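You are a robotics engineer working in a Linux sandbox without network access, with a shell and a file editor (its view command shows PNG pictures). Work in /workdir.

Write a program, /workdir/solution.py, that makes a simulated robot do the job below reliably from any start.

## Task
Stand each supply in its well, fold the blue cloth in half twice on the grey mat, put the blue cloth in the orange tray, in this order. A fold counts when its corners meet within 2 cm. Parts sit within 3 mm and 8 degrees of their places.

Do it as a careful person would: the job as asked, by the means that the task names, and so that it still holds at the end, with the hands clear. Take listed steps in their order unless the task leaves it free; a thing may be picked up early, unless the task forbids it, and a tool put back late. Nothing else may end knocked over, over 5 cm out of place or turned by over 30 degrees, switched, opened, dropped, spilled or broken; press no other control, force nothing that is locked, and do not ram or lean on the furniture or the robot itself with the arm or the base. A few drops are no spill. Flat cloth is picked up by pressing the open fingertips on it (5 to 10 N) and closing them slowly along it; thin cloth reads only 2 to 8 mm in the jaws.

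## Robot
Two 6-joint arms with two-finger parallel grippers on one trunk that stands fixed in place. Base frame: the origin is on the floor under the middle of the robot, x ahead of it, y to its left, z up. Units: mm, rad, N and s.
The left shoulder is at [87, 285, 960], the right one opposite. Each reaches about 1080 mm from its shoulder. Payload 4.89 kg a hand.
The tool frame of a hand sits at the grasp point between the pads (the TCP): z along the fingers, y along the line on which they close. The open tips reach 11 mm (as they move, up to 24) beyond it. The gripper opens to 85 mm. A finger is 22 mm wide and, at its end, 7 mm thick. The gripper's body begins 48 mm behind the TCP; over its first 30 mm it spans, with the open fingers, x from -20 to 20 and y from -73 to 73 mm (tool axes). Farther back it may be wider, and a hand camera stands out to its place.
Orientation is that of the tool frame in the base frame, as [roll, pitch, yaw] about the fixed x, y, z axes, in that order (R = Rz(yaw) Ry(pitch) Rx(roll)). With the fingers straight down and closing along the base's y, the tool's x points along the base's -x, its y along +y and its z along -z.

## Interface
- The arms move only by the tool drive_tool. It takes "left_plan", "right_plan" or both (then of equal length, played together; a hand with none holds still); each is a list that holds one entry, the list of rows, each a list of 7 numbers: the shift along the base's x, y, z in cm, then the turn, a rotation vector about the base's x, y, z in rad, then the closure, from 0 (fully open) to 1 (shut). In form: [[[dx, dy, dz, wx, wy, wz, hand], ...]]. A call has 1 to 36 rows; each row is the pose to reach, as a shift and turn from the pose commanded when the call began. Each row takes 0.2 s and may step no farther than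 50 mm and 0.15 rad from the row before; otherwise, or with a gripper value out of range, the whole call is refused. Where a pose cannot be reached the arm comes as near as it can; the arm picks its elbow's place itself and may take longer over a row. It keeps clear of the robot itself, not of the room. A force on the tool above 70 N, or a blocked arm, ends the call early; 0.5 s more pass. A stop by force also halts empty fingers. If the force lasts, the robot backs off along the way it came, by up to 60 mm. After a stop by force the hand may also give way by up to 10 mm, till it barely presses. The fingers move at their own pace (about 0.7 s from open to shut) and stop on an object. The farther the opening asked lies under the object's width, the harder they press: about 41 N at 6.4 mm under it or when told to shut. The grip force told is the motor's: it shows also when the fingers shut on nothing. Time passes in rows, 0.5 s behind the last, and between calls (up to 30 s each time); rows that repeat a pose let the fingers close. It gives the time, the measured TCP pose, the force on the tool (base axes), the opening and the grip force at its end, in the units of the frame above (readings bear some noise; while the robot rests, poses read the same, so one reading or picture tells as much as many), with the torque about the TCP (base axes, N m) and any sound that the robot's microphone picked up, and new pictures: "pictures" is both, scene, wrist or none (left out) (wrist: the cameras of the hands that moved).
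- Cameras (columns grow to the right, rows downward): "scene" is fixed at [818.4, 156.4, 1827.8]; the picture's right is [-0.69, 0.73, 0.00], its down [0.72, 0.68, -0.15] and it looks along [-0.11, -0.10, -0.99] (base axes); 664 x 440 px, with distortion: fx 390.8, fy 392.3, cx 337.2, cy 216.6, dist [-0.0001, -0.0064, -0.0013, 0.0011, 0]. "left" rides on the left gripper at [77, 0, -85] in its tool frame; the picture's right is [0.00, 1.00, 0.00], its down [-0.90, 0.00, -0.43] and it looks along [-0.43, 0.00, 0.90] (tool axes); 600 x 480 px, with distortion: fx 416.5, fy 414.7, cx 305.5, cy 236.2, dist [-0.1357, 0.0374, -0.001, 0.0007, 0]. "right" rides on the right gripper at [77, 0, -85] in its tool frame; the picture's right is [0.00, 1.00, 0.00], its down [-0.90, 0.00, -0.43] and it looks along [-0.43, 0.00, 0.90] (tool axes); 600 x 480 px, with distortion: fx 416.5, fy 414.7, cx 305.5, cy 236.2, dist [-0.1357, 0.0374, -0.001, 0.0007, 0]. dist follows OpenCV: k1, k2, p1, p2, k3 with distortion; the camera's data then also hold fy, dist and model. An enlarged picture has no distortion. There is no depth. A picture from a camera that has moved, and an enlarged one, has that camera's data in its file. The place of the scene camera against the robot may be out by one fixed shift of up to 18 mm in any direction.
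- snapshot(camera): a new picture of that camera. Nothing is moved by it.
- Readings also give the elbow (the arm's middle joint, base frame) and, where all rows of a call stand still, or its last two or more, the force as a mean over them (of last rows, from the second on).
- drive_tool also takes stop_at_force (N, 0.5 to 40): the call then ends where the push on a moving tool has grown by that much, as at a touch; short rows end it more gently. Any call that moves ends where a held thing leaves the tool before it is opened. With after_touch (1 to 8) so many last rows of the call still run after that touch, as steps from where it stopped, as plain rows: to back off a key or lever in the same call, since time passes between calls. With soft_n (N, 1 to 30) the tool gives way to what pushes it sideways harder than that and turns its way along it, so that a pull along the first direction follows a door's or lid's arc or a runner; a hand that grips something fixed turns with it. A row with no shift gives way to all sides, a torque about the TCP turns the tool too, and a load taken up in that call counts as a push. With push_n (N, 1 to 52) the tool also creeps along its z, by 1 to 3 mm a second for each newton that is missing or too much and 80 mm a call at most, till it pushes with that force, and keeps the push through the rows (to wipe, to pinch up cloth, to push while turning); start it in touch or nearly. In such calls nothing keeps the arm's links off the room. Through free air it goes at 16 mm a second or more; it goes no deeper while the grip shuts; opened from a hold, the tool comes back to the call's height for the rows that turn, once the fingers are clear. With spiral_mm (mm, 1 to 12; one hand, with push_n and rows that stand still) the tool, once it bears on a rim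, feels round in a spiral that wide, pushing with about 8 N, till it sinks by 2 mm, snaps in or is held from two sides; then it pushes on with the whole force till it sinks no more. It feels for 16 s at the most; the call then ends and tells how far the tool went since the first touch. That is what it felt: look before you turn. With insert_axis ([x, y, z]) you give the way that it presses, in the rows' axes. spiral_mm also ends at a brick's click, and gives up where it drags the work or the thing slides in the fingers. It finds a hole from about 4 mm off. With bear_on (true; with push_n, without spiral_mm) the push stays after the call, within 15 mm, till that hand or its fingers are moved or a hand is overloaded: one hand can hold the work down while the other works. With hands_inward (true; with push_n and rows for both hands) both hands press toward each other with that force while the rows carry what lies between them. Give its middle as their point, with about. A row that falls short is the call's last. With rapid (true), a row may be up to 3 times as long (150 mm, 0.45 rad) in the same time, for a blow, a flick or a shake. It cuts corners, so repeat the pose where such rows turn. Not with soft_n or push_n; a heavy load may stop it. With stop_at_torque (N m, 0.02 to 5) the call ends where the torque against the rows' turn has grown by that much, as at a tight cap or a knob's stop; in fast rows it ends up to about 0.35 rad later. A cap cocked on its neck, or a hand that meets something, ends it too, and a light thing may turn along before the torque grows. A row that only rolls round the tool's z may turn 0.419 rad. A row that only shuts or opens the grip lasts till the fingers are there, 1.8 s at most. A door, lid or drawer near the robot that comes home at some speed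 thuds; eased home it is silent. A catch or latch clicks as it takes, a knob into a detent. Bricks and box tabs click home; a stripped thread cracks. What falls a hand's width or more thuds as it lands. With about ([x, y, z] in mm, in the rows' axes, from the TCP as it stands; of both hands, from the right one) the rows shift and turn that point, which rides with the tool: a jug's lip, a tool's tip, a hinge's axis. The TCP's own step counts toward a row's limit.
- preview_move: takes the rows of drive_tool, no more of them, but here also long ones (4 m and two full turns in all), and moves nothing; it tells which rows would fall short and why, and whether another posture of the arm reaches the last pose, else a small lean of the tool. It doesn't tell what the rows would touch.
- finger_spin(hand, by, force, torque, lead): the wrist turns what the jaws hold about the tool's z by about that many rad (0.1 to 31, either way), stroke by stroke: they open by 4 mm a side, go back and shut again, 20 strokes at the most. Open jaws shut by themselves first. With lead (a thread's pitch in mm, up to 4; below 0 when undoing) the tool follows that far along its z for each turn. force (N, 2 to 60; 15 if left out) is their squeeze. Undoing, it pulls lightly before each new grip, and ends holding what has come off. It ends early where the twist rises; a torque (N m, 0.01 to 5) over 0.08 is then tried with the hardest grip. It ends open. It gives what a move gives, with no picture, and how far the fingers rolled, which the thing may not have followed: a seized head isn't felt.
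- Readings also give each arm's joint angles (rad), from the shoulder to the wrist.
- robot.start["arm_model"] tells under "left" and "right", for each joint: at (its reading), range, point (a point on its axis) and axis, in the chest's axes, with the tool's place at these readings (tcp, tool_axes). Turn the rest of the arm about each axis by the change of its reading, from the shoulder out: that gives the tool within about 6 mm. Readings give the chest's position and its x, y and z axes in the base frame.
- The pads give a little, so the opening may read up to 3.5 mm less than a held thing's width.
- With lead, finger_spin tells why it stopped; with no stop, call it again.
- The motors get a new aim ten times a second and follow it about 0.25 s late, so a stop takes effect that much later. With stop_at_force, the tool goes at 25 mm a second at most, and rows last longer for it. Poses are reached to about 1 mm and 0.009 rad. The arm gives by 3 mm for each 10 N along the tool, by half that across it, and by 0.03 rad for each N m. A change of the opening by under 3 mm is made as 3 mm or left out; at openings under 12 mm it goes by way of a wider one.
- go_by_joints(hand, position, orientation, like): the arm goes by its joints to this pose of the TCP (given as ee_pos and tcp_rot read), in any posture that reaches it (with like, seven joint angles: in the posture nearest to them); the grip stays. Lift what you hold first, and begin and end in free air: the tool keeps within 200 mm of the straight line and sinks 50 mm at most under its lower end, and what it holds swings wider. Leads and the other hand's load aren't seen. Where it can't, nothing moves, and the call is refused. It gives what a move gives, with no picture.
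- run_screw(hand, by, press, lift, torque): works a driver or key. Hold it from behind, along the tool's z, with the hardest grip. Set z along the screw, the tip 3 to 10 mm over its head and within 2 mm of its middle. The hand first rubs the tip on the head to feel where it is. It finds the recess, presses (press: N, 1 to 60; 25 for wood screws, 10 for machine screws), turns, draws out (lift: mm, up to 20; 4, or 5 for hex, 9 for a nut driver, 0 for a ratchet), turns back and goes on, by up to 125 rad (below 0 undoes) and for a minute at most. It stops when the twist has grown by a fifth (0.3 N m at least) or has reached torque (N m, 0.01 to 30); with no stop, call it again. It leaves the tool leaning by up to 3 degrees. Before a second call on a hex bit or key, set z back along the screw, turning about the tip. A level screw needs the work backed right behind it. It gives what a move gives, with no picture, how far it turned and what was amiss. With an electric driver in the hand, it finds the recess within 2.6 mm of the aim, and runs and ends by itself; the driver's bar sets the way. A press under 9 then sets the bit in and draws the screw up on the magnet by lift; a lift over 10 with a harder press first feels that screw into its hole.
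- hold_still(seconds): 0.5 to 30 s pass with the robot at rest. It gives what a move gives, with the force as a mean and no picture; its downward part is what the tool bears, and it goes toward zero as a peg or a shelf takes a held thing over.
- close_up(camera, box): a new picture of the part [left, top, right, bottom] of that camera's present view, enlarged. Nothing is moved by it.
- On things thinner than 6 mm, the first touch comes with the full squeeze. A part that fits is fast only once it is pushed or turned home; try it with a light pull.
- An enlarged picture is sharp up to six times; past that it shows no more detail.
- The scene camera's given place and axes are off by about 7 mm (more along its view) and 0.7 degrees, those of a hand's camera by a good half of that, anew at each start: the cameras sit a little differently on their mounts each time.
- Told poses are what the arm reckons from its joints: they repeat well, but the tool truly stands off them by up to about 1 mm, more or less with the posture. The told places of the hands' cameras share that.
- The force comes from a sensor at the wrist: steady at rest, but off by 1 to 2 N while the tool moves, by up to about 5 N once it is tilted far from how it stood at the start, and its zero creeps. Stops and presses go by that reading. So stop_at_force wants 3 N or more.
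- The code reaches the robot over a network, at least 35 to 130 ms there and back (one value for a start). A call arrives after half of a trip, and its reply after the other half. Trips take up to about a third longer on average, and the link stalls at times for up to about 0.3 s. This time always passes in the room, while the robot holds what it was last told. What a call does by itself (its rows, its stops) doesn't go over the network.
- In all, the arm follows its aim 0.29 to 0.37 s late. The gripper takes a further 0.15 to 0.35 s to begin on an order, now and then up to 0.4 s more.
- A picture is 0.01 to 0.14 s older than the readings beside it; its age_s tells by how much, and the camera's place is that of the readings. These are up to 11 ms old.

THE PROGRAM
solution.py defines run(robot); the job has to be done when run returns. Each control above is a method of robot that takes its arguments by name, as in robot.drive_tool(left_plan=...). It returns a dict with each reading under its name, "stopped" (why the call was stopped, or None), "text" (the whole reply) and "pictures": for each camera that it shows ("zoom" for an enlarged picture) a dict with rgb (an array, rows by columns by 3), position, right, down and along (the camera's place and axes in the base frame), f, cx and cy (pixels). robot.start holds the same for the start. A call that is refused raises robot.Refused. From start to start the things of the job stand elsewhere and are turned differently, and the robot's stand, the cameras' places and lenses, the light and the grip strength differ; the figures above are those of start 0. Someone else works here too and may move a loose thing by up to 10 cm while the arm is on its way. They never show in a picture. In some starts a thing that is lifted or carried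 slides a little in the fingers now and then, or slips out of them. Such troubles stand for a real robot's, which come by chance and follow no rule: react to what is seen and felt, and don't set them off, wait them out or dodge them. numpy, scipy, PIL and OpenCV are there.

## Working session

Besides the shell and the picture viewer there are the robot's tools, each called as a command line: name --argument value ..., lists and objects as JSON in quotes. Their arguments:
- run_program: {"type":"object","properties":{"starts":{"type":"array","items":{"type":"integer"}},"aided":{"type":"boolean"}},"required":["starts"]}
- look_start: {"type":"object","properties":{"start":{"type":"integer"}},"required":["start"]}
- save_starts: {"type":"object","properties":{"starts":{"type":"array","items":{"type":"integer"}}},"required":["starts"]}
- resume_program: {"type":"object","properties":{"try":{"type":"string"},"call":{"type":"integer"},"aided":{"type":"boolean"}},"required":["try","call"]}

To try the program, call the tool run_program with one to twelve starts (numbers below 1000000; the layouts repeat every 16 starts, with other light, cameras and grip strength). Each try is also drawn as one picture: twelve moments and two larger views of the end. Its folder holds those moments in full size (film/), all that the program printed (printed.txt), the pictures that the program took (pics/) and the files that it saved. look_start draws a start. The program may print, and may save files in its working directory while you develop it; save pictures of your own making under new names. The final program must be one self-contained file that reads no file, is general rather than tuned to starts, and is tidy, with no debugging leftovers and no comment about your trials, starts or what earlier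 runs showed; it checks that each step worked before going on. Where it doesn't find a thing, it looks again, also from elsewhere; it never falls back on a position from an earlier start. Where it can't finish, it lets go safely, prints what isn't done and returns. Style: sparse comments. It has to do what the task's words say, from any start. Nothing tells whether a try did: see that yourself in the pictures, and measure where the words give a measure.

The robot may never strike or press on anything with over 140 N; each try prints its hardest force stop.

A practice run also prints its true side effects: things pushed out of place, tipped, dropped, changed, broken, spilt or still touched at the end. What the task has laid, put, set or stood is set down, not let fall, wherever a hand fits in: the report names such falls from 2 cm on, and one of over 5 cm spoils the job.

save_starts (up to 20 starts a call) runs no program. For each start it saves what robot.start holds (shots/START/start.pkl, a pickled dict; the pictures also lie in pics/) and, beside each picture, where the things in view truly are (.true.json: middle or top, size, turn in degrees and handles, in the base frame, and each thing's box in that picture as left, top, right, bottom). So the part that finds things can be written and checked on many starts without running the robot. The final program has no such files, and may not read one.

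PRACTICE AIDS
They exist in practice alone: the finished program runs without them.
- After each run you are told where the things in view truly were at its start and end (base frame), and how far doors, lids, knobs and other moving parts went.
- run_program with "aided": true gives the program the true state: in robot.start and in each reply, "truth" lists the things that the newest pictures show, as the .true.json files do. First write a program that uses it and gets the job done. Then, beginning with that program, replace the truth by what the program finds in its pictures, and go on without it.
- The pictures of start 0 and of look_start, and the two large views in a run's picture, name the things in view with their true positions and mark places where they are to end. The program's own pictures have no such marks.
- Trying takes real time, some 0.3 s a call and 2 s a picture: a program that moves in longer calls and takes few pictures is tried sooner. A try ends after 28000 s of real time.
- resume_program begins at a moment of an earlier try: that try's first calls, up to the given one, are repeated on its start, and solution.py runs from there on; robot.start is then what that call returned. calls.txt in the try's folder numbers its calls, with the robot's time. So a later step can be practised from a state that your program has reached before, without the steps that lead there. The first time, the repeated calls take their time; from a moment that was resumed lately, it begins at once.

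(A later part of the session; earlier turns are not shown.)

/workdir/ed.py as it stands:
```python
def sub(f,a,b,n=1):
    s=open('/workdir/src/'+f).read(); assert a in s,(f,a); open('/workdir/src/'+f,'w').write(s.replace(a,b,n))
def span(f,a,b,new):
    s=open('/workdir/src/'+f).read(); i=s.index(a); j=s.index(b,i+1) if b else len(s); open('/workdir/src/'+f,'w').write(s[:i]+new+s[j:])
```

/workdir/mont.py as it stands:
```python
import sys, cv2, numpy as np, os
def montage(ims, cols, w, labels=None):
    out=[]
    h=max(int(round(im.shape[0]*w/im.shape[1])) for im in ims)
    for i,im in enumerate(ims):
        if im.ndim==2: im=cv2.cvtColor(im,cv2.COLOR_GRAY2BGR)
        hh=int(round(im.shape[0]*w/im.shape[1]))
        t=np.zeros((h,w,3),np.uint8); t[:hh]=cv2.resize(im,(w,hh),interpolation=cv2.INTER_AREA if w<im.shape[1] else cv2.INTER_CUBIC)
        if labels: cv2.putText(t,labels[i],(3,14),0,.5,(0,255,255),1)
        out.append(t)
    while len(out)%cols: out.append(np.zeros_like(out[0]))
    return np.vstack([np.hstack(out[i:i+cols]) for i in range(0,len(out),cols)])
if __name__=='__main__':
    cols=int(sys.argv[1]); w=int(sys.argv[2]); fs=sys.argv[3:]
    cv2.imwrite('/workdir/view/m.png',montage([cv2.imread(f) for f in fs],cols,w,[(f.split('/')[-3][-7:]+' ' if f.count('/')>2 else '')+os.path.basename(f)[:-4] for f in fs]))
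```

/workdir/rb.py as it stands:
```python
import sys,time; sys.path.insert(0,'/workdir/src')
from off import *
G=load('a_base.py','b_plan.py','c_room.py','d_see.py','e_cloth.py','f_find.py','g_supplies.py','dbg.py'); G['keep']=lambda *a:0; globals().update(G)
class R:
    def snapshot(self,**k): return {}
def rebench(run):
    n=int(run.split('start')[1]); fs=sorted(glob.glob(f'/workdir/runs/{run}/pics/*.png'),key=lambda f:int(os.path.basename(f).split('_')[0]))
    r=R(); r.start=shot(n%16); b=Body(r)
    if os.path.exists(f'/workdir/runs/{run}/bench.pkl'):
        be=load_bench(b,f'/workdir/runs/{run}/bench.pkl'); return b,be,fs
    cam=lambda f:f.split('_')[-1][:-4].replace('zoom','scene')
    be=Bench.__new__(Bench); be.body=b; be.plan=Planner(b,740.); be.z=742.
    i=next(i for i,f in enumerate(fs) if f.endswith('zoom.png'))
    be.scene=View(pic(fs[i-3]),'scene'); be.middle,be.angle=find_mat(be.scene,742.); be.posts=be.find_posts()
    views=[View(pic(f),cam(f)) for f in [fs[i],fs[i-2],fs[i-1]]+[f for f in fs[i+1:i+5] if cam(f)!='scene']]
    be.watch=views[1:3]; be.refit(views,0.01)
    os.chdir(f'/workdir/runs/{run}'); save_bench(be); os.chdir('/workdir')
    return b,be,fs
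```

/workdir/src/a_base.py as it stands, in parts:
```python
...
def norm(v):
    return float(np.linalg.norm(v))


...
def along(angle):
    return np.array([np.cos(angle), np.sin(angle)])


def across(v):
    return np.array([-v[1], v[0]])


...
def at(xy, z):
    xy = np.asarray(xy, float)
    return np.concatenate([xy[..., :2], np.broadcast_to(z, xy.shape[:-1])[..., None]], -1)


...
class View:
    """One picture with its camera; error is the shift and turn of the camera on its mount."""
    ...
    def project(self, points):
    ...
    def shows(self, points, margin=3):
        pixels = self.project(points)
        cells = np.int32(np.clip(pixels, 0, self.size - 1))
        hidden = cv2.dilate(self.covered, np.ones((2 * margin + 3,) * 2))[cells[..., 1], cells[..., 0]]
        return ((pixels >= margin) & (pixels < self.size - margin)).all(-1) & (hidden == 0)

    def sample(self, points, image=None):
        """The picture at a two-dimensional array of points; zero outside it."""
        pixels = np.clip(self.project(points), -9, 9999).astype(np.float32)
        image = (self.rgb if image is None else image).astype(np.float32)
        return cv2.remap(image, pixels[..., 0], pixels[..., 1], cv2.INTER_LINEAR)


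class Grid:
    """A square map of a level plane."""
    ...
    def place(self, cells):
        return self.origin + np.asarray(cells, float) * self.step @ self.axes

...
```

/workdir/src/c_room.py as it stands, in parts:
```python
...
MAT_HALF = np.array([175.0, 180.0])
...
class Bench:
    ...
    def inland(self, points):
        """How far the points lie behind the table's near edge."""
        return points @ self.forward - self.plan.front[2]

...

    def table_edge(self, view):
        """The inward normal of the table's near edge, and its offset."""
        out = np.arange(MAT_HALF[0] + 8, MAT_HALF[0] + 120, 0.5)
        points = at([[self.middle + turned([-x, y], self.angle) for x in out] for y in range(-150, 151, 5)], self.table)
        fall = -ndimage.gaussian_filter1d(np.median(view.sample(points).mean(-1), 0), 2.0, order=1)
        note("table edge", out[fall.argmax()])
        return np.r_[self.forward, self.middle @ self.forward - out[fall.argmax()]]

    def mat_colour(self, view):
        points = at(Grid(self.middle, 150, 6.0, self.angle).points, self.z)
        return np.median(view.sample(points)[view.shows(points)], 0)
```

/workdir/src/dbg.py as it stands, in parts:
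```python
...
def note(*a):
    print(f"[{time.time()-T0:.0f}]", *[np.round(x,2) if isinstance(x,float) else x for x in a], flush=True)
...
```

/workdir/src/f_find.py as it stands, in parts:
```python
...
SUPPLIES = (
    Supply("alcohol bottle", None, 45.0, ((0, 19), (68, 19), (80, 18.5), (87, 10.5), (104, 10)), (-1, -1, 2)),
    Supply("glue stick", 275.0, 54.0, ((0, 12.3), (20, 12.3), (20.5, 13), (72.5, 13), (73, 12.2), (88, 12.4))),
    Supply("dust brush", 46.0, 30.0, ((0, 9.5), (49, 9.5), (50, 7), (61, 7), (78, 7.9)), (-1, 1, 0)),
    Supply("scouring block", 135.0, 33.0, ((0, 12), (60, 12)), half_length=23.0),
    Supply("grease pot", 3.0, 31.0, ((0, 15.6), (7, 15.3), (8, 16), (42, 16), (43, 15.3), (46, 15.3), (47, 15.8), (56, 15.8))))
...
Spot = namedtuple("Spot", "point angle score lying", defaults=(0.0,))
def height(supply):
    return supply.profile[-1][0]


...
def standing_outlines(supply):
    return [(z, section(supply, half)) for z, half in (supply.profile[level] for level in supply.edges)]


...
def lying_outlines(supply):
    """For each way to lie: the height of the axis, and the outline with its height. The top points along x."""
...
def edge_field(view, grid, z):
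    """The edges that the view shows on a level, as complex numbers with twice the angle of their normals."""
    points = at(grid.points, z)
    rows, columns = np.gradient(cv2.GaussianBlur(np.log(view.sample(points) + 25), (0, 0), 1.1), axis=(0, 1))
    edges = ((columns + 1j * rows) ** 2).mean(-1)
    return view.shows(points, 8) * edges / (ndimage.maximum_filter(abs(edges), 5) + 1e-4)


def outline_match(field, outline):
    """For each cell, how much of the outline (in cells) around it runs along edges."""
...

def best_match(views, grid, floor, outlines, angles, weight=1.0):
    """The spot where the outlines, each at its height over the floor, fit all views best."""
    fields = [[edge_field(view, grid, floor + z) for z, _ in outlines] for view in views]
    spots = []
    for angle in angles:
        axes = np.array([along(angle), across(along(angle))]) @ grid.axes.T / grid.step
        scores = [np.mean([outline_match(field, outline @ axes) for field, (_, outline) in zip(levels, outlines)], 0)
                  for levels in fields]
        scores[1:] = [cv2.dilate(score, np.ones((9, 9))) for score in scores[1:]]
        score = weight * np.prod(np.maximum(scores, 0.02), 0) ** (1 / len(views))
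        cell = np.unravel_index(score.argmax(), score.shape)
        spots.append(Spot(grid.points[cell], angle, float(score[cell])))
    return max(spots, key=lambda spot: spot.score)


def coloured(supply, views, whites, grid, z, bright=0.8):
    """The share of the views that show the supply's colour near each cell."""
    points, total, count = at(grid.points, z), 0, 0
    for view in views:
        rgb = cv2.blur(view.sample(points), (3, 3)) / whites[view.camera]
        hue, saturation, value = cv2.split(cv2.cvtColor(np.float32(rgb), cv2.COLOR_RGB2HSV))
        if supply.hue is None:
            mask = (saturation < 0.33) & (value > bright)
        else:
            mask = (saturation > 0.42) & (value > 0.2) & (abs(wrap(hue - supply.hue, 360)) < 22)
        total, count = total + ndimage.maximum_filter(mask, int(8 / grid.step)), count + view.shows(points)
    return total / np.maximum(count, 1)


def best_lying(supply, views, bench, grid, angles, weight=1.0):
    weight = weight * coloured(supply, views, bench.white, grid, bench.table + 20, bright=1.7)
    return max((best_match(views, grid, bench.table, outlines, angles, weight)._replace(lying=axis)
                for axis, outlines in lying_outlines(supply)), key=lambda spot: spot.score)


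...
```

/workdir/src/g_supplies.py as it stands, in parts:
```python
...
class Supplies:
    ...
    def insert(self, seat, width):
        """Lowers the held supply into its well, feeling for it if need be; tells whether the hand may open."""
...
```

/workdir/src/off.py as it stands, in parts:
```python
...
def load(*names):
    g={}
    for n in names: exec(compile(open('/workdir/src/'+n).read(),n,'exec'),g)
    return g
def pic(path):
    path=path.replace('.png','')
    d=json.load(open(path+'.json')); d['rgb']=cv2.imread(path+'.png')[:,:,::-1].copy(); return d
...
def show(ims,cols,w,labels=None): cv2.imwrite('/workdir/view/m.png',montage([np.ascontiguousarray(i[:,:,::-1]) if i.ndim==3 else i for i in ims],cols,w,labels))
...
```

```bash
cd /workdir && cat > /tmp/te2.py <<'EOF'
import pickle,numpy as np
np.set_printoptions(suppress=True)
from scipy import ndimage
d=pickle.load(open('/tmp/te.pkl','rb'))
res=[]
for run,(old,r) in d.items():
    if run<'038': continue
    out=r[0][0]
    row=[old]
    for k in (0,1):
        g=np.exp(r[k][2])-10; sh=r[k][1]!=0
        f=-ndimage.gaussian_filter1d(np.minimum.accumulate(g,1),2.0,order=1)*sh
        s=f.mean(0)
        i=s.argmax(); rest=s[abs(out-out[i])>8].max()
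        row+= [out[i], s[i], rest/s[i]]
    res.append((run,row))
A=np.array([r for _,r in res])
print(len(A));print(np.percentile(A,[0,2,10,50,90,98,100],axis=0).round(2))
for run,row in res:
    if abs(row[0]-214.5)>2.5 or abs(row[1]-214.5)>2 or row[3]>.4: print(run,np.round(row,2))
print(np.percentile(A[:,1]-A[:,0],[2,10,50,90,98]))
EOF
python3 /tmp/te2.py
```

```text
86
[[213.   213.     4.75   0.   213.     4.62   0.  ]
 [213.5  213.5    6.82   0.01 213.5    5.09   0.  ]
 [214.   214.     9.3    0.01 214.5    7.38   0.01]
 [214.5  214.75  12.51   0.03 215.5    9.33   0.06]
 [215.   215.    15.1    0.08 216.    12.     0.13]
 [218.15 216.25  16.24   0.14 216.    14.07   0.19]
 [264.5  218.    18.03   0.18 216.5   15.74   0.23]]
039_start39 [218.5  218.     7.08   0.01 216.5    7.5    0.02]
039_start41 [218.   218.     8.44   0.01 215.5    8.16   0.  ]
051_start244 [264.5  215.     6.19   0.18 214.5    9.84   0.01]
[-0.15  0.    0.    0.5   0.5 ]
```

```bash
cd /workdir && cp -r src src_bak_051 && python3 - <<'EOF'
from ed import *
span('c_room.py','    def table_edge(self, view):','    def mat_colour','''    def table_edge(self, view):
        """The inward normal of the table's near edge, and its offset."""
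        out = np.arange(MAT_HALF[0] + 8, MAT_HALF[0] + 120, 0.5)
        offsets = np.stack(np.meshgrid(-out, np.arange(-300, 301, 5)), -1)
        points = at(self.middle + offsets @ [self.forward, across(self.forward)], self.table)
        darkest = np.minimum.accumulate(view.sample(points).mean(-1), 1)
        fall = -(ndimage.gaussian_filter1d(darkest, 2.0, order=1) * view.shows(points, 8)).mean(0)
        note("table edge", out[fall.argmax()])
        return np.r_[self.forward, self.middle @ self.forward - out[fall.argmax()]]

''')
EOF
cat ed.py; tail -22 src/c_room.py; ls runs/051_start118/pics/*.png | head -80 | xargs -n1 basename | tr '\n' ' '; cat runs/051_start118/printed.txt | head
```

```text
def sub(f,a,b,n=1):
    s=open('/workdir/src/'+f).read(); assert a in s,(f,a); open('/workdir/src/'+f,'w').write(s.replace(a,b,n))
def span(f,a,b,new):
    s=open('/workdir/src/'+f).read(); i=s.index(a); j=s.index(b,i+1) if b else len(s); open('/workdir/src/'+f,'w').write(s[:i]+new+s[j:])
            raise Failure("the cameras do not agree on the mat")
        self.middle, self.z, self.angle = mat[:2], mat[2], mat[3]
        self.plan.table = self.table
        self.plan.front = self.table_edge(View(views[0].picture, "scene", errors["scene"]))
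        self.body.error.update(errors)
        self.scene = View(self.scene.picture, "scene", errors["scene"])
        self.white = {view.camera: self.mat_colour(view) for view in views}

    def table_edge(self, view):
        """The inward normal of the table's near edge, and its offset."""
        out = np.arange(MAT_HALF[0] + 8, MAT_HALF[0] + 120, 0.5)
        offsets = np.stack(np.meshgrid(-out, np.arange(-300, 301, 5)), -1)
        points = at(self.middle + offsets @ [self.forward, across(self.forward)], self.table)
        darkest = np.minimum.accumulate(view.sample(points).mean(-1), 1)
        fall = -(ndimage.gaussian_filter1d(darkest, 2.0, order=1) * view.shows(points, 8)).mean(0)
        note("table edge", out[fall.argmax()])
        return np.r_[self.forward, self.middle @ self.forward - out[fall.argmax()]]

    def mat_colour(self, view):
        points = at(Grid(self.middle, 150, 6.0, self.angle).points, self.z)
        return np.median(view.sample(points)[view.shows(points)], 0)

000_left.png 000_right.png 000_scene.png 001_scene.png 003_left.png 004_right.png 005_zoom.png 016_left.png 021_right.png 025_right.png 029_scene.png 031_left.png 032_zoom.png 036_left.png 039_left.png 054_left.png 055_zoom.png 059_left.png 062_left.png 072_left.png 073_zoom.png 077_left.png 078_zoom.png 091_left.png 092_zoom.png 096_left.png 099_right.png 103_left.png 104_zoom.png 114_left.png 115_zoom.png 119_left.png 122_left.png 132_left.png 133_zoom.png 137_left.png 140_left.png 150_left.png 151_zoom.png 155_left.png 158_left.png 167_left.png 168_zoom.png 172_left.png 173_zoom.png 184_left.png 185_zoom.png 189_left.png 192_left.png 195_right.png 196_zoom.png 205_left.png 206_zoom.png 211_left.png 214_left.png 217_right.png 218_zoom.png 227_left.png 228_zoom.png 232_left.png 235_left.png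 248_left.png 249_zoom.png 252_left.png 255_left.png 259_right.png 260_zoom.png 268_left.png 269_zoom.png 273_left.png 276_left.png 279_right.png 280_zoom.png 288_left.png 289_zoom.png 293_left.png 296_left.png 297_zoom.png 305_left.png 306_zoom.png Not done: standing the supplies in their wells, folding the cloth twice, putting the cloth in the tray (not in a well: alcohol bottle).
```

```bash
cd /workdir && P=runs/051_start118/pics; python3 mont.py 3 520 $P/205_left.png $P/206_zoom.png $P/211_left.png $P/214_left.png $P/217_right.png $P/218_zoom.png
```

```text
(no output)
```

View /workdir/view/m.png

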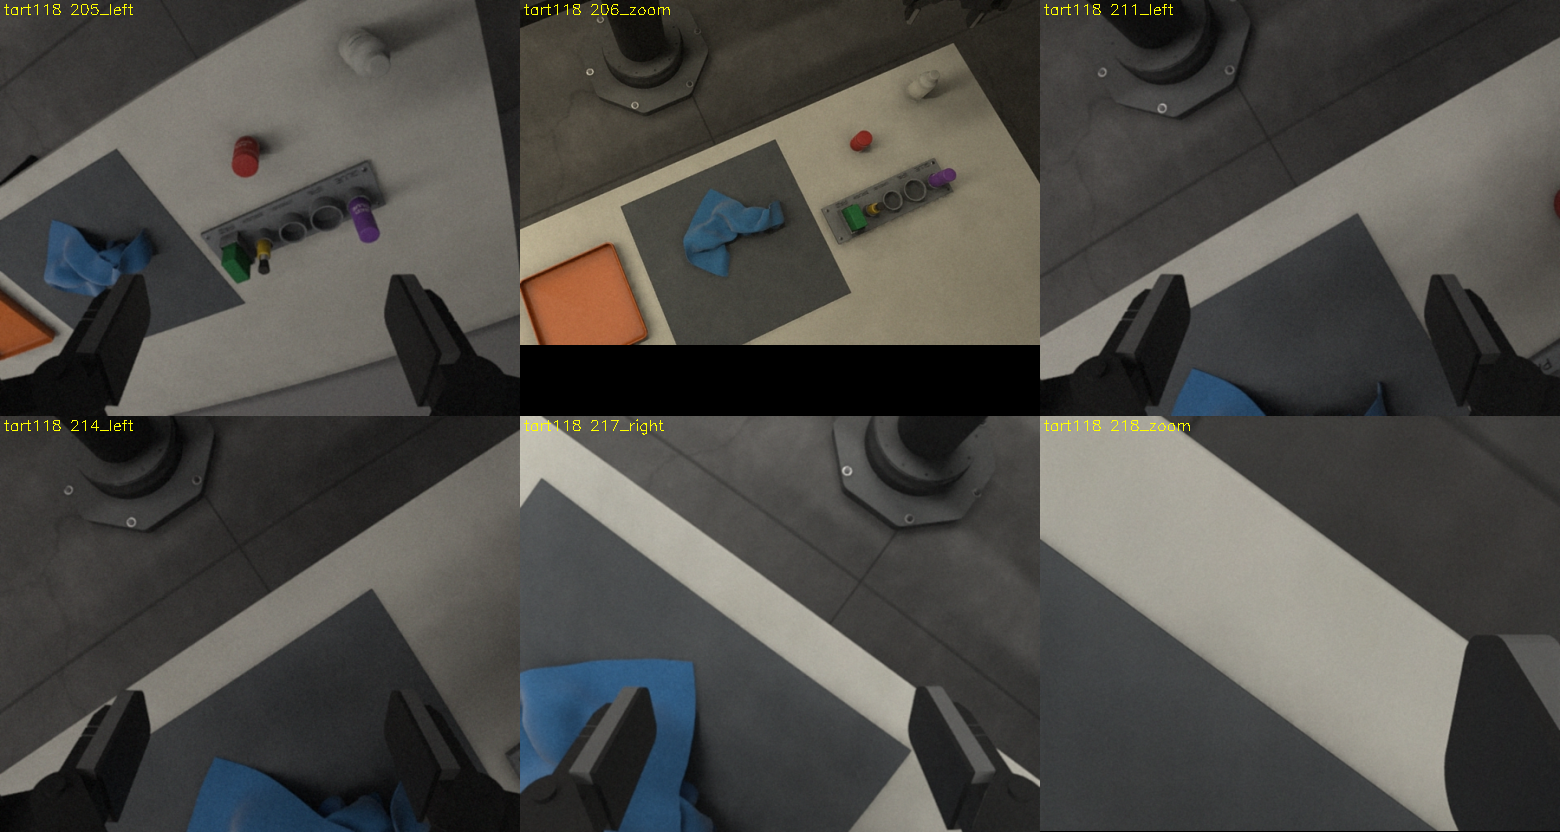

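```bash
cd /workdir && python3 - <<'EOF'
from ed import *
span('f_find.py','def best_match(','def coloured','''def best_match(views, grid, floor, outlines, angles, weight=1.0, length=None):
    """The spot where the outlines, each at its height over the floor, fit all views best.

    With a length, edges that run on beyond it do not count.
    """
    fields = [[edge_field(view, grid, floor + z) for z, _ in outlines] for view in views]
    spots = []
    for angle in angles:
        axes = np.array([along(angle), across(along(angle))]) @ grid.axes.T / grid.step
        scores = [np.mean([outline_match(field, outline @ axes) for field, (_, outline) in zip(levels, outlines)], 0)
                  for levels in fields]
        scores[1:] = [cv2.dilate(score, np.ones((9, 9))) for score in scores[1:]]
        score = np.prod(np.maximum(scores, 0.02), 0) ** (1 / len(views))
        if length:
            score -= np.maximum(sum(ndimage.shift(score, k * length * axes[0, ::-1], order=0) for k in (1, -1)) / 2 - 0.04, 0)
        score *= weight
        cell = np.unravel_index(score.argmax(), score.shape)
        spots.append(Spot(grid.points[cell], angle, float(score[cell])))
    return max(spots, key=lambda spot: spot.score)


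''')
sub('f_find.py','''best_match(views, grid, bench.table, outlines, angles, weight)._replace(lying=axis)''','''best_match(views, grid, bench.table, outlines, angles, weight, height(supply) + 6)._replace(lying=axis)''')
EOF
ls runs/*/down*.pkl | wc -l; ls runs/*/sup*.pkl | wc -l; ls runs/*/down*.pkl | cut -d/ -f2 | uniq -c; cat src/dbg.py | head -60; cat src/off.py
```

```text
0
0

import time, pickle, os
T0 = time.time()
np.set_printoptions(precision=3, suppress=True, linewidth=200)
def note(*a):
    print(f"[{time.time()-T0:.0f}]", *[np.round(x,2) if isinstance(x,float) else x for x in a], flush=True)
def tthing(state, name):
    for t in state.get('truth') or []:
        if t['name'] == name: return t
def tcloth(state): return tthing(state,'blue cloth')
def rep(b, tag, hands=HANDS):
    s = b.state
    t = None if NOCLOTH else tcloth(s)
    extra = [l for l in s['text'].split('\n') if not any(l.startswith(k) for k in ('clock','left_','right_','chest','left joints','right joints'))]
    f=lambda v,n=0: ' '.join(f'{x:.{n}f}' for x in v)
    print(f"[{time.time()-T0:.0f}|{s.get('clock')}] {tag}:", *[f"{h[0].upper()}({f(b.pose(h)[:3],1)};{f(b.pose(h)[3:],2)}) F({f(s[h+'_ft_force'],1)}) w{s[h+'_gripper_width']}" for h in hands], *[e[:28] if 'as much' in e else e[:200] for e in extra], ('|'.join(f(c) for c in t['own_corners']), t['lies_open'], t['top_z']) if t and 'own_corners' in t else t or '', flush=True)
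def fix_start(robot):
    if 'arm_model' not in robot.start:
        robot.start['arm_model'] = pickle.load(open('/workdir/shots/0/start.pkl','rb'))['arm_model']
def layout():
    return int(os.getcwd().split('start')[-1].split('_')[0]) % 16
NKEEP=[0]
def keep(tag, obj):
    NKEEP[0]+=1
    pickle.dump(tuple(tuple(o) if isinstance(o,tuple) else o for o in obj), open(f'k{NKEEP[0]:03d}_{tag}.pkl','wb'))
def vdump(b, views): return [(v.picture, v.camera, b.error[v.camera]) for v in views]
QUICK=False;NOCLOTH=False
def peek(be, cams=('scene',)):
    for c in cams:
        if c=='scene': be.body.enlarge(be.scene, be.square(be.middle, 200, be.z))
        else: be.body.look(c)
def tr(b):
    t=tcloth(b.robot.snapshot(camera='scene')) if b.robot.start.get('truth') else None
    if t: note('TRUE', '|'.join(' '.join(f'{x:.0f}' for x in c) for c in t['own_corners']), t['lies_open'], t['top_z'])
def save_bench(be):
    d={k:v for k,v in be.__dict__.items() if k not in('body','plan','scene','watch','views')}
    pickle.dump((d, vdump(be.body,[be.scene]+be.watch), be.body.error), open('bench.pkl','wb'))
def load_bench(b, path):
    d,w,e=pickle.load(open(path,'rb'))
    be=Bench.__new__(Bench); be.__dict__.update(d); be.body=b; b.error.update(e); be.plan=Planner(b,be.table); be.plan.front=np.r_[along(be.angle), be.middle @ along(be.angle) - 215]
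    be.watch=[View(*x) for x in w]; be.scene=be.watch.pop(0); return be
def get_bench(b):
    import glob
    if b.robot.start['clock']>1:
        n=os.getcwd().split('start')[-1].split('_')[0]
        return load_bench(b, sorted(glob.glob(f'/workdir/runs/*_start{n}/bench.pkl'))[-1])
    be=Bench(b); be.calibrate(); save_bench(be); return be
def variant():
    q=open('/workdir/variants.txt').read().strip().split('\n')
    open('/workdir/variants.txt','w').write('\n'.join(q[1:] or q))
    note('VARIANT',q[0]); return eval('dict('+q[0]+')')
def gaps(b):
    c=np.array(tcloth(b.robot.snapshot(camera='scene'))['own_corners']); note('GAPS', *[f'{i}{j}:{norm(c[i]-c[j]):.0f}' for i,j in combinations(range(4),2)])
def seen(c, views, sight, near):
    b=c.body; t=tcloth(b.robot.snapshot(camera='scene')) if b.robot.start.get('truth') else None
    keep("look", (vdump(b, views), c.bench.white, near, c.z, t, c.open_side))
    sh=sight.shape()
    note(f'SEEN k{NKEEP[0]}', sh.centre.round(), sh.sides.round(), round(area(sh.outline)/62500,2), tfmt(t))
def tfmt(t):
    if not t: return ''
import sys, json, pickle, glob, os
sys.path.insert(0,'/workdir')
from mont import montage
import numpy as np, cv2
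def load(*names):
    g={}
    for n in names: exec(compile(open('/workdir/src/'+n).read(),n,'exec'),g)
    return g
def pic(path):
    path=path.replace('.png','')
    d=json.load(open(path+'.json')); d['rgb']=cv2.imread(path+'.png')[:,:,::-1].copy(); return d
def shot(i): return pickle.load(open(f'/workdir/shots/{i}/start.pkl','rb'))
def truth(i):
    out={}
    for c in ('scene','left','right'):
        for t in json.load(open(f'/workdir/shots/{i}/pics/000_{c}.true.json'))['things']: out[t['name']]=t
    return out
def show(ims,cols,w,labels=None): cv2.imwrite('/workdir/view/m.png',montage([np.ascontiguousarray(i[:,:,::-1]) if i.ndim==3 else i for i in ims],cols,w,labels))
if os.path.exists('/workdir/view/m.png'): os.remove('/workdir/view/m.png')ls: cannot access 'runs/*/down*.pkl': No such file or directory
ls: cannot access 'runs/*/sup*.pkl': No such file or directory
ls: cannot access 'runs/*/down*.pkl': No such file or directory
```

```bash
cd /workdir && ls runs/*/k*_down.pkl | cut -d/ -f2 | uniq -c; ls runs/*/k*_sup.pkl | wc -l; cat > /tmp/ly.py <<'EOF'
import sys; sys.path.insert(0,'/workdir')
from rb import *
G['note']=lambda *a:0
OLD={}
for n in ('a_base.py','c_room.py','f_find.py'): exec(open('/workdir/src_bak_051/'+n).read(),OLD)
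class B: pass
for f in sorted(glob.glob('/workdir/runs/*/k*_down.pkl')):
    vs,white,name,table,tr,spot=pickle.load(open(f,'rb'))
    be=B(); be.white=white; be.table=table
    s=[x for x in SUPPLIES if x.name==name][0]
    d=os.path.dirname(f); k=os.path.basename(f)
    prev=[p for p in sorted(glob.glob(d+'/k*_sup.pkl')) if os.path.basename(p)<k][-1]
    v2,_,centre,_,_=pickle.load(open(prev,'rb'))
    out=[]
    for fn in (OLD['best_lying'],best_lying):
        a=fn(s,[View(*v) for v in vs],be,Grid(spot[0],130,1.0),spot[1]+np.arange(-.07,.08,.07))
        b=fn(s,[View(*v) for v in v2],be,Grid(centre,290,1.0),np.arange(0,2*np.pi,.12))
        out+=[round(a.score,2),round(b.score,2),round(norm(b.point-spot[0]))]
    print(f.split('/')[3],name,out,flush=True)
EOF
time python3 /tmp/ly.py
```

```text
     17 041_start53
     14 041_start54
     12 041_start55
     15 041_start68
      6 042_start53
     11 042_start55
      9 042_start56
     13 042_start68
      1 045_start69
      2 046_start132
      2 046_start70
      3 048_start72
      2 048_start85
578Traceback (most recent call last):
  File "/tmp/ly.py", line 16, in <module>
    a=fn(s,[View(*v) for v in vs],be,Grid(spot[0],130,1.0),spot[1]+np.arange(-.07,.08,.07))
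                                     ~~~~^^^^^^^^^^^^^^^^^
  File "a_base.py", line 157, in __init__
    self.origin = np.asarray(centre, float)[:2] - half * self.axes.sum(0)
                  ~~~~~~~~~~~~~~~~~~~~~~~~~^^^^
IndexError: too many indices for array: array is 0-dimensional, but 1 were indexed

real	0m0.414s
user	0m0.560s
sys	0m0.048s
```

```bash
cd /workdir && python3 - <<'EOF'
import sys; sys.path.insert(0,'/workdir')
from rb import *
import __main__
for f in sorted(glob.glob('/workdir/runs/*/k*_down.pkl'))[::15]:
    try:
        o=pickle.load(open(f,'rb')); print(f,len(o),o[2],o[3],o[5:], [t for t in (o[4] or []) if t['name'] in o[2]])
    except Exception as e: print(f,e)
EOF
```

```text
/workdir/runs/041_start53/k005_down.pkl 6 glue stick 739.9976695021533 (array([820.649, 352.74 ]),) [{'name': 'glue stick', 'centre': [788.0, 373.0, 753.0], 'size': [26.0, 26.0, 88.0], 'yaw': 90.0, 'tilt': 90, 'foot_top_z': [735.0, 771.0]}]
/workdir/runs/041_start53/k035_down.pkl 6 glue stick 739.9976695021533 (array([783.197, 374.91 ]),) [{'name': 'glue stick', 'centre': [788.0, 373.0, 753.0], 'size': [26.0, 26.0, 88.0], 'yaw': 90.0, 'tilt': 90, 'foot_top_z': [735.0, 771.0]}]
/workdir/runs/041_start54/k040_down.pkl 6 glue stick 739.5989939942435 (array([824.717, 273.74 ]),) [{'name': 'glue stick', 'centre': [798.0, 320.0, 758.0], 'size': [26.0, 26.0, 88.0], 'yaw': -130.0, 'tilt': 97, 'foot_top_z': [735.0, 781.0]}]
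/workdir/runs/041_start68/k009_down.pkl 6 dust brush 739.4002058973683 (array([ 819.68 , -316.454]),) [{'name': 'dust brush', 'centre': [866.0, -279.0, 764.0], 'size': [19.0, 19.0, 78.0], 'yaw': 24.0, 'tilt': 65, 'foot_top_z': [736.0, 792.0]}]
/workdir/runs/042_start53/k012_down.pkl 6 dust brush 739.9982729191862 ((array([827.465, 322.725]), np.float64(3.5850000000000004), 0.48549944162368774, 9.5),) [{'name': 'dust brush', 'centre': [826.0, 321.0, 749.0], 'size': [19.0, 19.0, 78.0], 'yaw': -65.0, 'tilt': 90, 'foot_top_z': [737.0, 762.0]}]
/workdir/runs/042_start56/k005_down.pkl 6 alcohol bottle 740.3998141294346 ((array([736.991, 104.987]), np.float64(5.7700000000000005), 0.36598527431488037, 19),) []
/workdir/runs/042_start68/k023_down.pkl 6 glue stick 739.4000129535164 ((array([ 872.642, -139.464]), np.float64(3.2900000000000005), 0.4570528566837311, 13),) [{'name': 'glue stick', 'centre': [873.0, -140.0, 753.0], 'size': [26.0, 26.0, 88.0], 'yaw': 98.0, 'tilt': 90, 'foot_top_z': [735.0, 771.0]}]
/workdir/runs/048_start85/k014_down.pkl 6 alcohol bottle 739.6998250618501 ((array([816.759, 234.005]), np.float64(5.040000000000001), 0.4655551016330719, 19),) []
```

```bash
cd /workdir && sed -i 's|^    be=B(); be.white|    if "/041_" in f: continue\n    spot=spot[0]\n    be=B(); be.white|; s|print(f.split(./.)\[3\],name,out,flush=True)|print(f.split("/")[3],name,out,[(round(norm(t["centre"][:2]-spot[0])),t.get("tilt")) for t in tr or [] if t["name"]==name],flush=True)|' /tmp/ly.py && time timeout 570 python3 /tmp/ly.py
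```

```text
Traceback (most recent call last):
  File "/tmp/ly.py", line 18, in <module>
    a=fn(s,[View(*v) for v in vs],be,Grid(spot[0],130,1.0),spot[1]+np.arange(-.07,.08,.07))
                                     ~~~~^^^^^^^^^^^^^^^^^
  File "a_base.py", line 157, in __init__
    self.origin = np.asarray(centre, float)[:2] - half * self.axes.sum(0)
                  ~~~~~~~~~~~~~~~~~~~~~~~~~^^^^
IndexError: too many indices for array: array is 0-dimensional, but 1 were indexed

real	0m0.483s
user	0m0.578s
sys	0m0.063s
```

```bash
cd /workdir && sed -i '/^    spot=spot\[0\]/d' /tmp/ly.py && time timeout 570 python3 /tmp/ly.py
```

```text
042_start53 glue stick [0.46, 0.48, 1, 0.46, 0.48, 1] [(2, 90)]
042_start53 glue stick [0.44, 0.43, 2, 0.44, 0.43, 2] [(2, 90)]
042_start53 dust brush [0.55, 0.54, 3, 0.55, 0.54, 3] [(2, 90)]
042_start53 grease pot [0.58, 0.52, 4, 0.58, 0.52, 4] [(2, 90)]
042_start53 glue stick [0.47, 0.48, 1, 0.47, 0.48, 1] [(2, 90)]
042_start53 dust brush [0.55, 0.5, 1, 0.55, 0.47, 1] [(2, 90)]
042_start55 glue stick [0.44, 0.35, 14, 0.44, 0.35, 15] [(13, 90)]
042_start55 glue stick [0.52, 0.38, 3, 0.52, 0.38, 3] [(1, 90)]
042_start55 alcohol bottle [0.45, 0.41, 88, 0.45, 0.4, 93] []
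042_start55 alcohol bottle [0.51, 0.39, 0, 0.51, 0.39, 0] []
042_start55 dust brush [0.47, 0.54, 1, 0.47, 0.54, 1] [(2, 90)]
042_start55 scouring block [0.56, 0.58, 3, 0.56, 0.57, 3] [(2, 90)]
042_start55 scouring block [0.58, 0.57, 3, 0.58, 0.57, 3] [(2, 90)]
042_start55 alcohol bottle [0.39, 0.41, 3, 0.39, 0.39, 8] []
042_start55 glue stick [0.51, 0.41, 3, 0.51, 0.41, 3] [(7, 90)]
042_start55 alcohol bottle [0.55, 0.43, 6, 0.55, 0.43, 6] []
042_start55 glue stick [0.47, 0.42, 5, 0.47, 0.42, 5] [(3, 90)]
042_start56 alcohol bottle [0.47, 0.29, 1, 0.47, 0.27, 2] []
042_start56 alcohol bottle [0.57, 0.45, 1, 0.57, 0.45, 1] []
042_start56 dust brush [0.48, 0.51, 1, 0.48, 0.49, 1] [(2, 90)]
042_start56 glue stick [0.34, 0.36, 9, 0.34, 0.36, 9] [(8, 90)]
042_start56 scouring block [0.67, 0.6, 2, 0.65, 0.59, 2] [(3, 90)]
042_start56 alcohol bottle [0.55, 0.37, 1, 0.55, 0.36, 4] []
042_start56 alcohol bottle [0.58, 0.44, 1, 0.58, 0.44, 1] []
042_start56 scouring block [0.63, 0.56, 3, 0.63, 0.56, 3] [(3, 90)]
042_start56 alcohol bottle [0.62, 0.4, 1, 0.62, 0.4, 1] []
042_start68 dust brush [0.47, 0.45, 4, 0.47, 0.45, 4] [(2, 90)]
042_start68 dust brush [0.48, 0.41, 3, 0.48, 0.41, 3] [(2, 90)]
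042_start68 alcohol bottle [0.41, 0.44, 1, 0.41, 0.44, 1] []
042_start68 grease pot [0.32, 0.35, 2, 0.32, 0.34, 2] [(1, 90)]
042_start68 alcohol bottle [0.36, 0.44, 3, 0.36, 0.44, 3] []
042_start68 glue stick [0.56, 0.4, 6, 0.56, 0.4, 6] [(1, 90)]
042_start68 glue stick [0.56, 0.44, 1, 0.56, 0.44, 1] [(1, 90)]
042_start68 glue stick [0.57, 0.45, 3, 0.57, 0.45, 3] [(2, 90)]
042_start68 dust brush [0.45, 0.43, 6, 0.45, 0.43, 6] [(2, 90)]
042_start68 alcohol bottle [0.26, 0.36, 8, 0.26, 0.36, 8] []
042_start68 glue stick [0.48, 0.38, 3, 0.48, 0.38, 3] [(1, 90)]
042_start68 dust brush [0.46, 0.41, 4, 0.46, 0.41, 4] [(2, 90)]
042_start68 dust brush [0.45, 0.41, 4, 0.45, 0.41, 4] [(2, 90)]
045_start69 alcohol bottle [0.38, 0.38, 112, 0.38, 0.34, 136] []
046_start132 glue stick [0.49, 0.31, 7, 0.49, 0.31, 7] [(1, 90)]
046_start132 glue stick [0.49, 0.27, 6, 0.49, 0.27, 6] [(1, 90)]
046_start70 alcohol bottle [0.42, 0.39, 94, 0.42, 0.38, 106] []
046_start70 alcohol bottle [0.39, 0.37, 10, 0.39, 0.37, 16] []
048_start72 dust brush [0.58, 0.42, 4, 0.58, 0.4, 4] [(3, 90)]
048_start72 dust brush [0.58, 0.43, 3, 0.58, 0.4, 2] [(2, 90)]
048_start72 dust brush [0.59, 0.41, 5, 0.59, 0.41, 5] [(3, 90)]
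048_start85 alcohol bottle [0.5, 0.44, 7, 0.5, 0.44, 7] []
048_start85 alcohol bottle [0.5, 0.46, 8, 0.5, 0.46, 8] []
real	6m28.190s
user	6m20.968s
sys	0m6.550s
```

```bash
cd /workdir && cat > /tmp/s118.py <<'EOF'
import sys; sys.path.insert(0,'/workdir')
from rb import *
b,be,fs=rebench('051_start118')
s=SUPPLIES[0]
centre=be.place(170,340); grid=Grid(centre,290,1.0,be.angle)
P='/workdir/runs/051_start118/pics/'
ims=[]
for k in (72,91,103,114,132,150,167,184,205,227,248):
    views=[View(pic(P+f'{k:03d}_left.png'),'left',b.error['left']),View(pic(P+f'{k+1:03d}_zoom.png'),'scene',b.error['scene'])]
    doubt=(be.inland(grid.points)>0)*1.0
    w=doubt*coloured(s,views,be.white,grid,be.table+.6*height(s))
    st=best_match(views,grid,be.table,standing_outlines(s),[0.],w)
    l=best_lying(s,views,be,grid,np.arange(0,2*np.pi,.12),doubt)
    print(k,st.point.round(),round(st.score,2),l.point.round(),round(l.angle,2),round(l.score,2),round(be.inland(l.point)),flush=True)
    for v in views:
        im=v.rgb.copy(); z,o=lying_outlines(s)[0][1][0]
        pts=v.project(at(l.point+o@[along(l.angle),across(along(l.angle))],be.table+z)); cv2.polylines(im,[np.int32(pts)],True,(255,0,0),1); ims.append(im)
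show(ims[:12],4,420)
EOF
python3 /tmp/s118.py
```

```text
72 [823. 299.] 0.2 [757. 422.] 0.12 0.47 159
91 [667. 457.] 0.22 [624.  67.] 1.56 0.38 24
103 [616.  25.] 0.11 [619.  53.] 1.56 0.37 19
114 [666. 457.] 0.29 [621.  66.] 1.56 0.37 21
132 [667. 457.] 0.25 [626.  93.] 1.56 0.38 26
150 [667. 457.] 0.23 [626.  96.] 1.56 0.36 26
167 [664. 450.] 0.26 [626.  94.] 1.56 0.37 26
184 [667. 457.] 0.36 [623.  83.] 1.56 0.38 23
205 [635. 516.] 0.29 [620.  75.] 1.56 0.33 20
227 [667. 458.] 0.28 [619.  76.] 1.56 0.31 19
248 [667. 456.] 0.36 [622.  90.] 1.56 0.38 22
```

View /workdir/view/m.png

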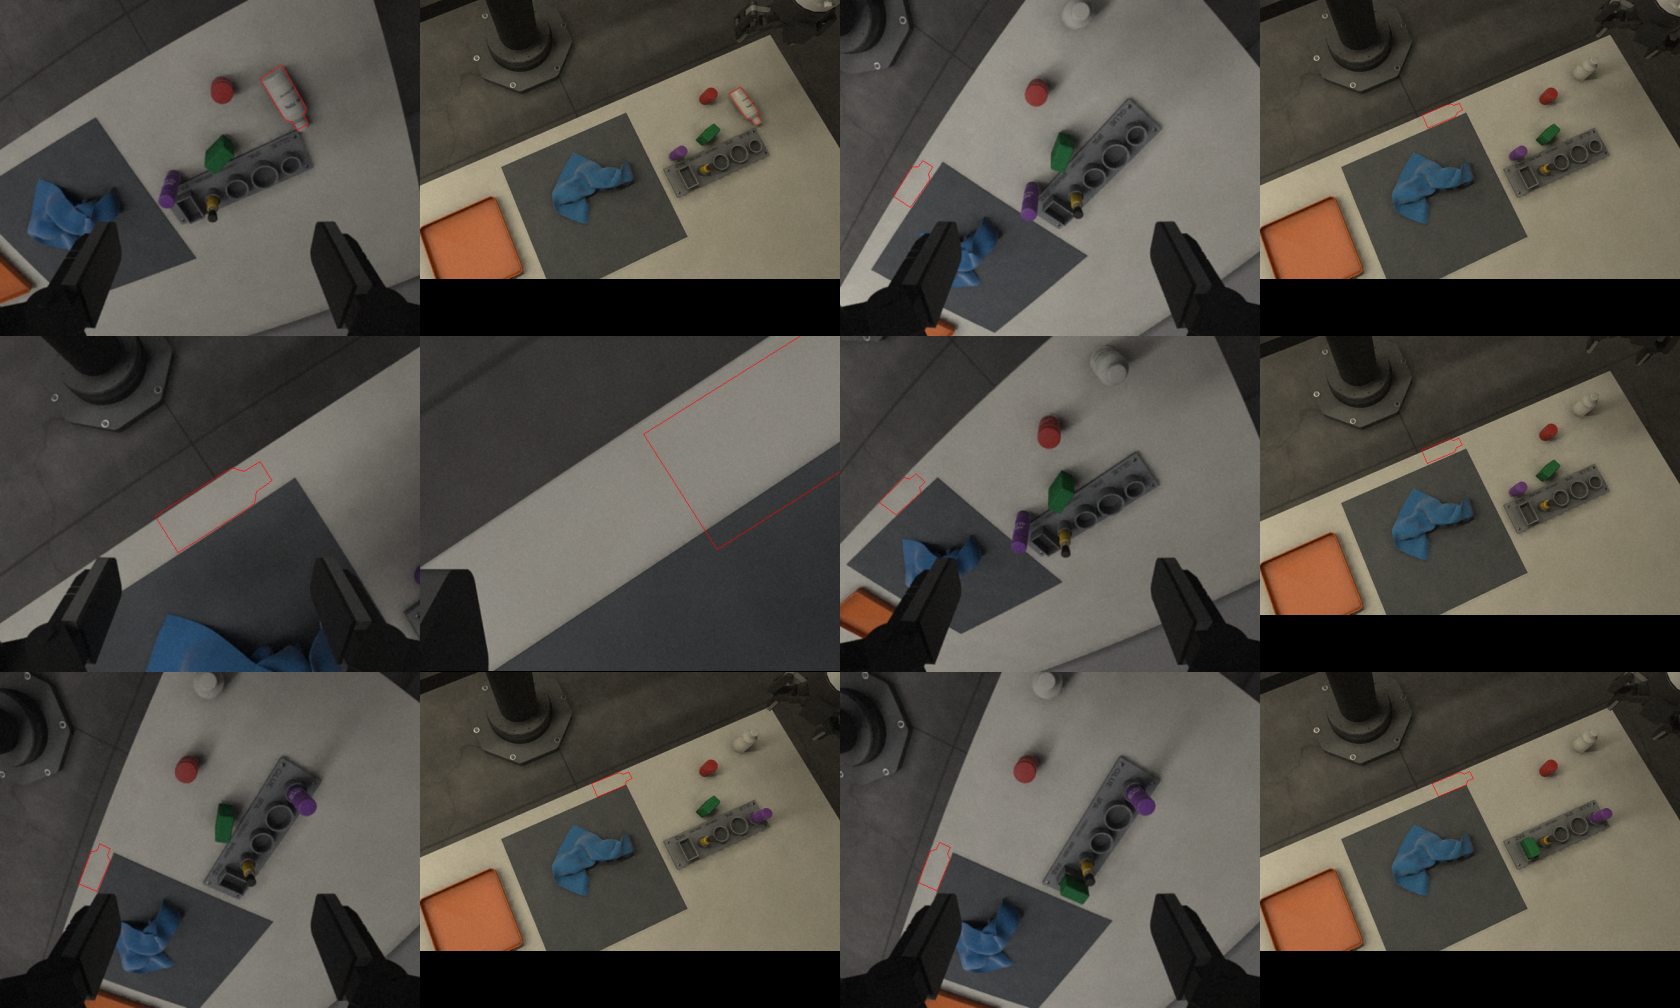

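```bash
cd /workdir && sed -n 54,74p runs/051_start118/calls.txt | cut -c1-260; P=runs/051_start118/pics; python3 mont.py 3 520 $P/054_left.png $P/055_zoom.png $P/059_left.png $P/062_left.png $P/072_left.png $P/073_zoom.png
```

```text
54 108.3 s drive_tool
55 110.3 s drive_tool
56 111.4 s drive_tool
57 113.7 s drive_tool
58 113.8 s snapshot
59 113.8 s close_up
60 126.2 s drive_tool
61 127.0 s drive_tool
62 127.1 s snapshot
63 127.8 s close_up
64 129.7 s drive_tool
65 131.2 s drive_tool
66 133.8 s drive_tool
67 135.9 s drive_tool
68 141.2 s drive_tool
69 144.3 s drive_tool
70 146.0 s drive_tool
71 147.7 s drive_tool
72 151.7 s drive_tool
73 151.8 s snapshot
74 151.9 s close_up
```

View /workdir/view/m.png

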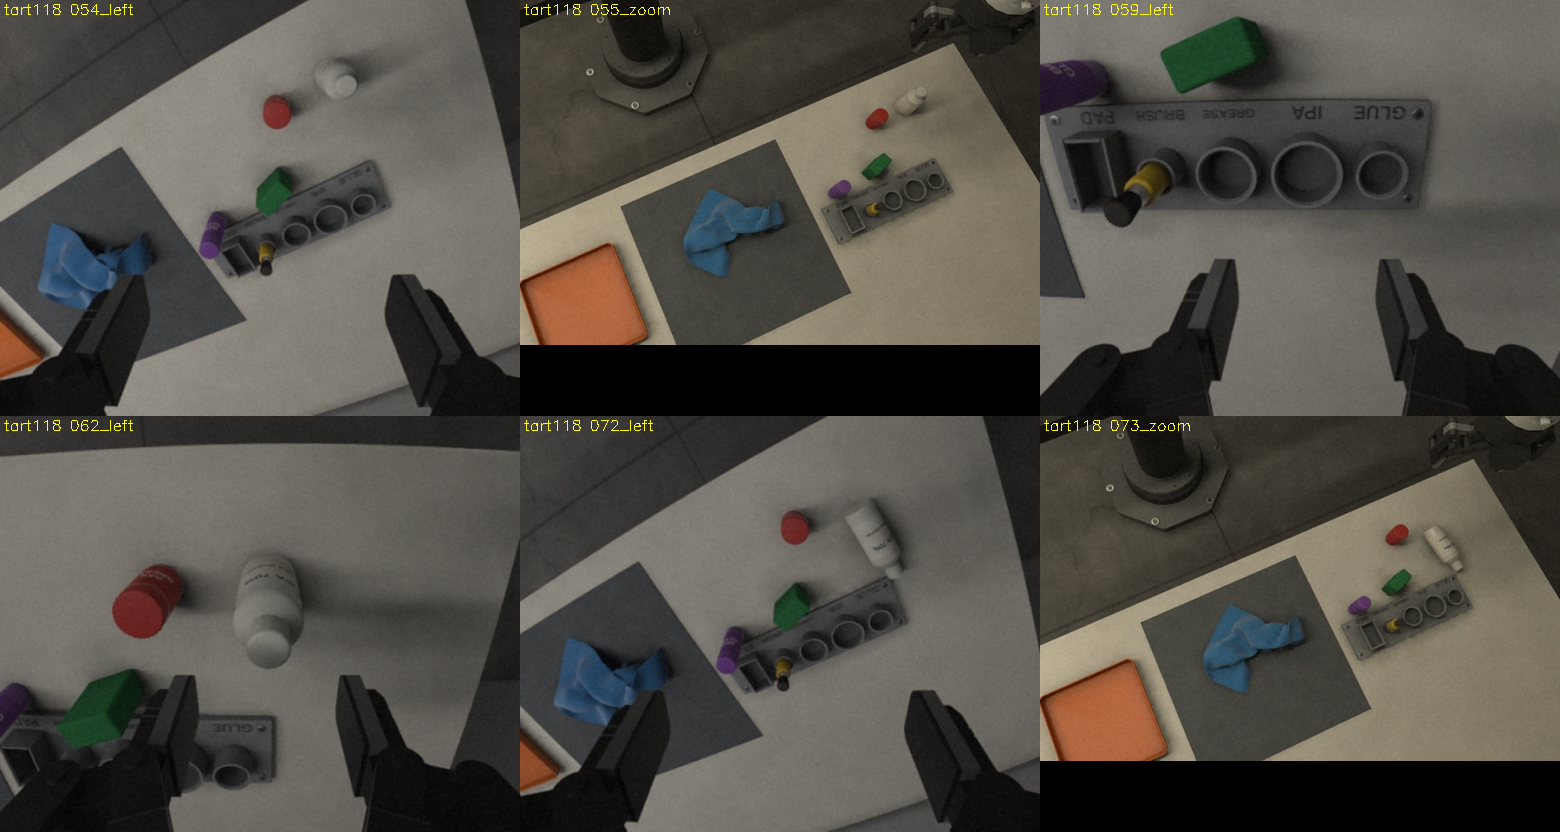

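```bash
cd /workdir && cp src_bak_051/f_find.py src/f_find.py && cat > /tmp/ly2.py <<'EOF'
import sys; sys.path.insert(0,'/workdir')
from rb import *
class B: pass
ims=[]
for f in sorted(sum((glob.glob(f'/workdir/runs/{r}/k*_down.pkl') for r in ('042_start55','045_start69','046_start70')),[])):
    vs,white,name,table,tr,spot=pickle.load(open(f,'rb'))
    be=B(); be.white=white; be.table=table; s=SUPPLIES[0]
    if name!=s.name: continue
    d=os.path.dirname(f); k=os.path.basename(f)
    prev=[p for p in sorted(glob.glob(d+'/k*_sup.pkl')) if os.path.basename(p)<k][-1]
    v2,_,centre,_,_=pickle.load(open(prev,'rb')); views=[View(*v) for v in v2]
    l=best_lying(s,views,be,Grid(centre,290,1.0),np.arange(0,2*np.pi,.12))
    if norm(l.point-spot[0])<30: continue
    t=best_lying(s,views,be,Grid(spot[0],70,1.0),np.arange(0,2*np.pi,.12),np.linalg.norm(Grid(spot[0],70,1.0).points-spot[0],axis=-1)<15)
    print(f,l,t)
    for v in views:
        im=v.rgb.copy(); z,o=lying_outlines(s)[0][1][0]
        pts=v.project(at(l.point+o@[along(l.angle),across(along(l.angle))],be.table+z)); cv2.polylines(im,[np.int32(pts)],True,(255,0,0),1); ims.append(im)
show(ims,2,600)
EOF
python3 /tmp/ly2.py
```

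```text
/workdir/runs/042_start55/k015_down.pkl Spot(point=array([673.2  ,  10.564]), angle=np.float64(1.56), score=0.4145091474056244, lying=19) Spot(point=array([673.122, -84.371]), angle=np.float64(1.56), score=0.38552144169807434, lying=19)
/workdir/runs/045_start69/k014_down.pkl Spot(point=array([670.505, 136.401]), angle=np.float64(1.56), score=0.38014212250709534, lying=19) Spot(point=array([744.837, 217.207]), angle=np.float64(0.84), score=0.3086265027523041, lying=19)
/workdir/runs/046_start70/k020_down.pkl Spot(point=array([622.322,  87.247]), angle=np.float64(1.56), score=0.38957422971725464, lying=19) Spot(point=array([622.14 ,  -2.587]), angle=np.float64(4.68), score=0.40836912393569946, lying=19)
```

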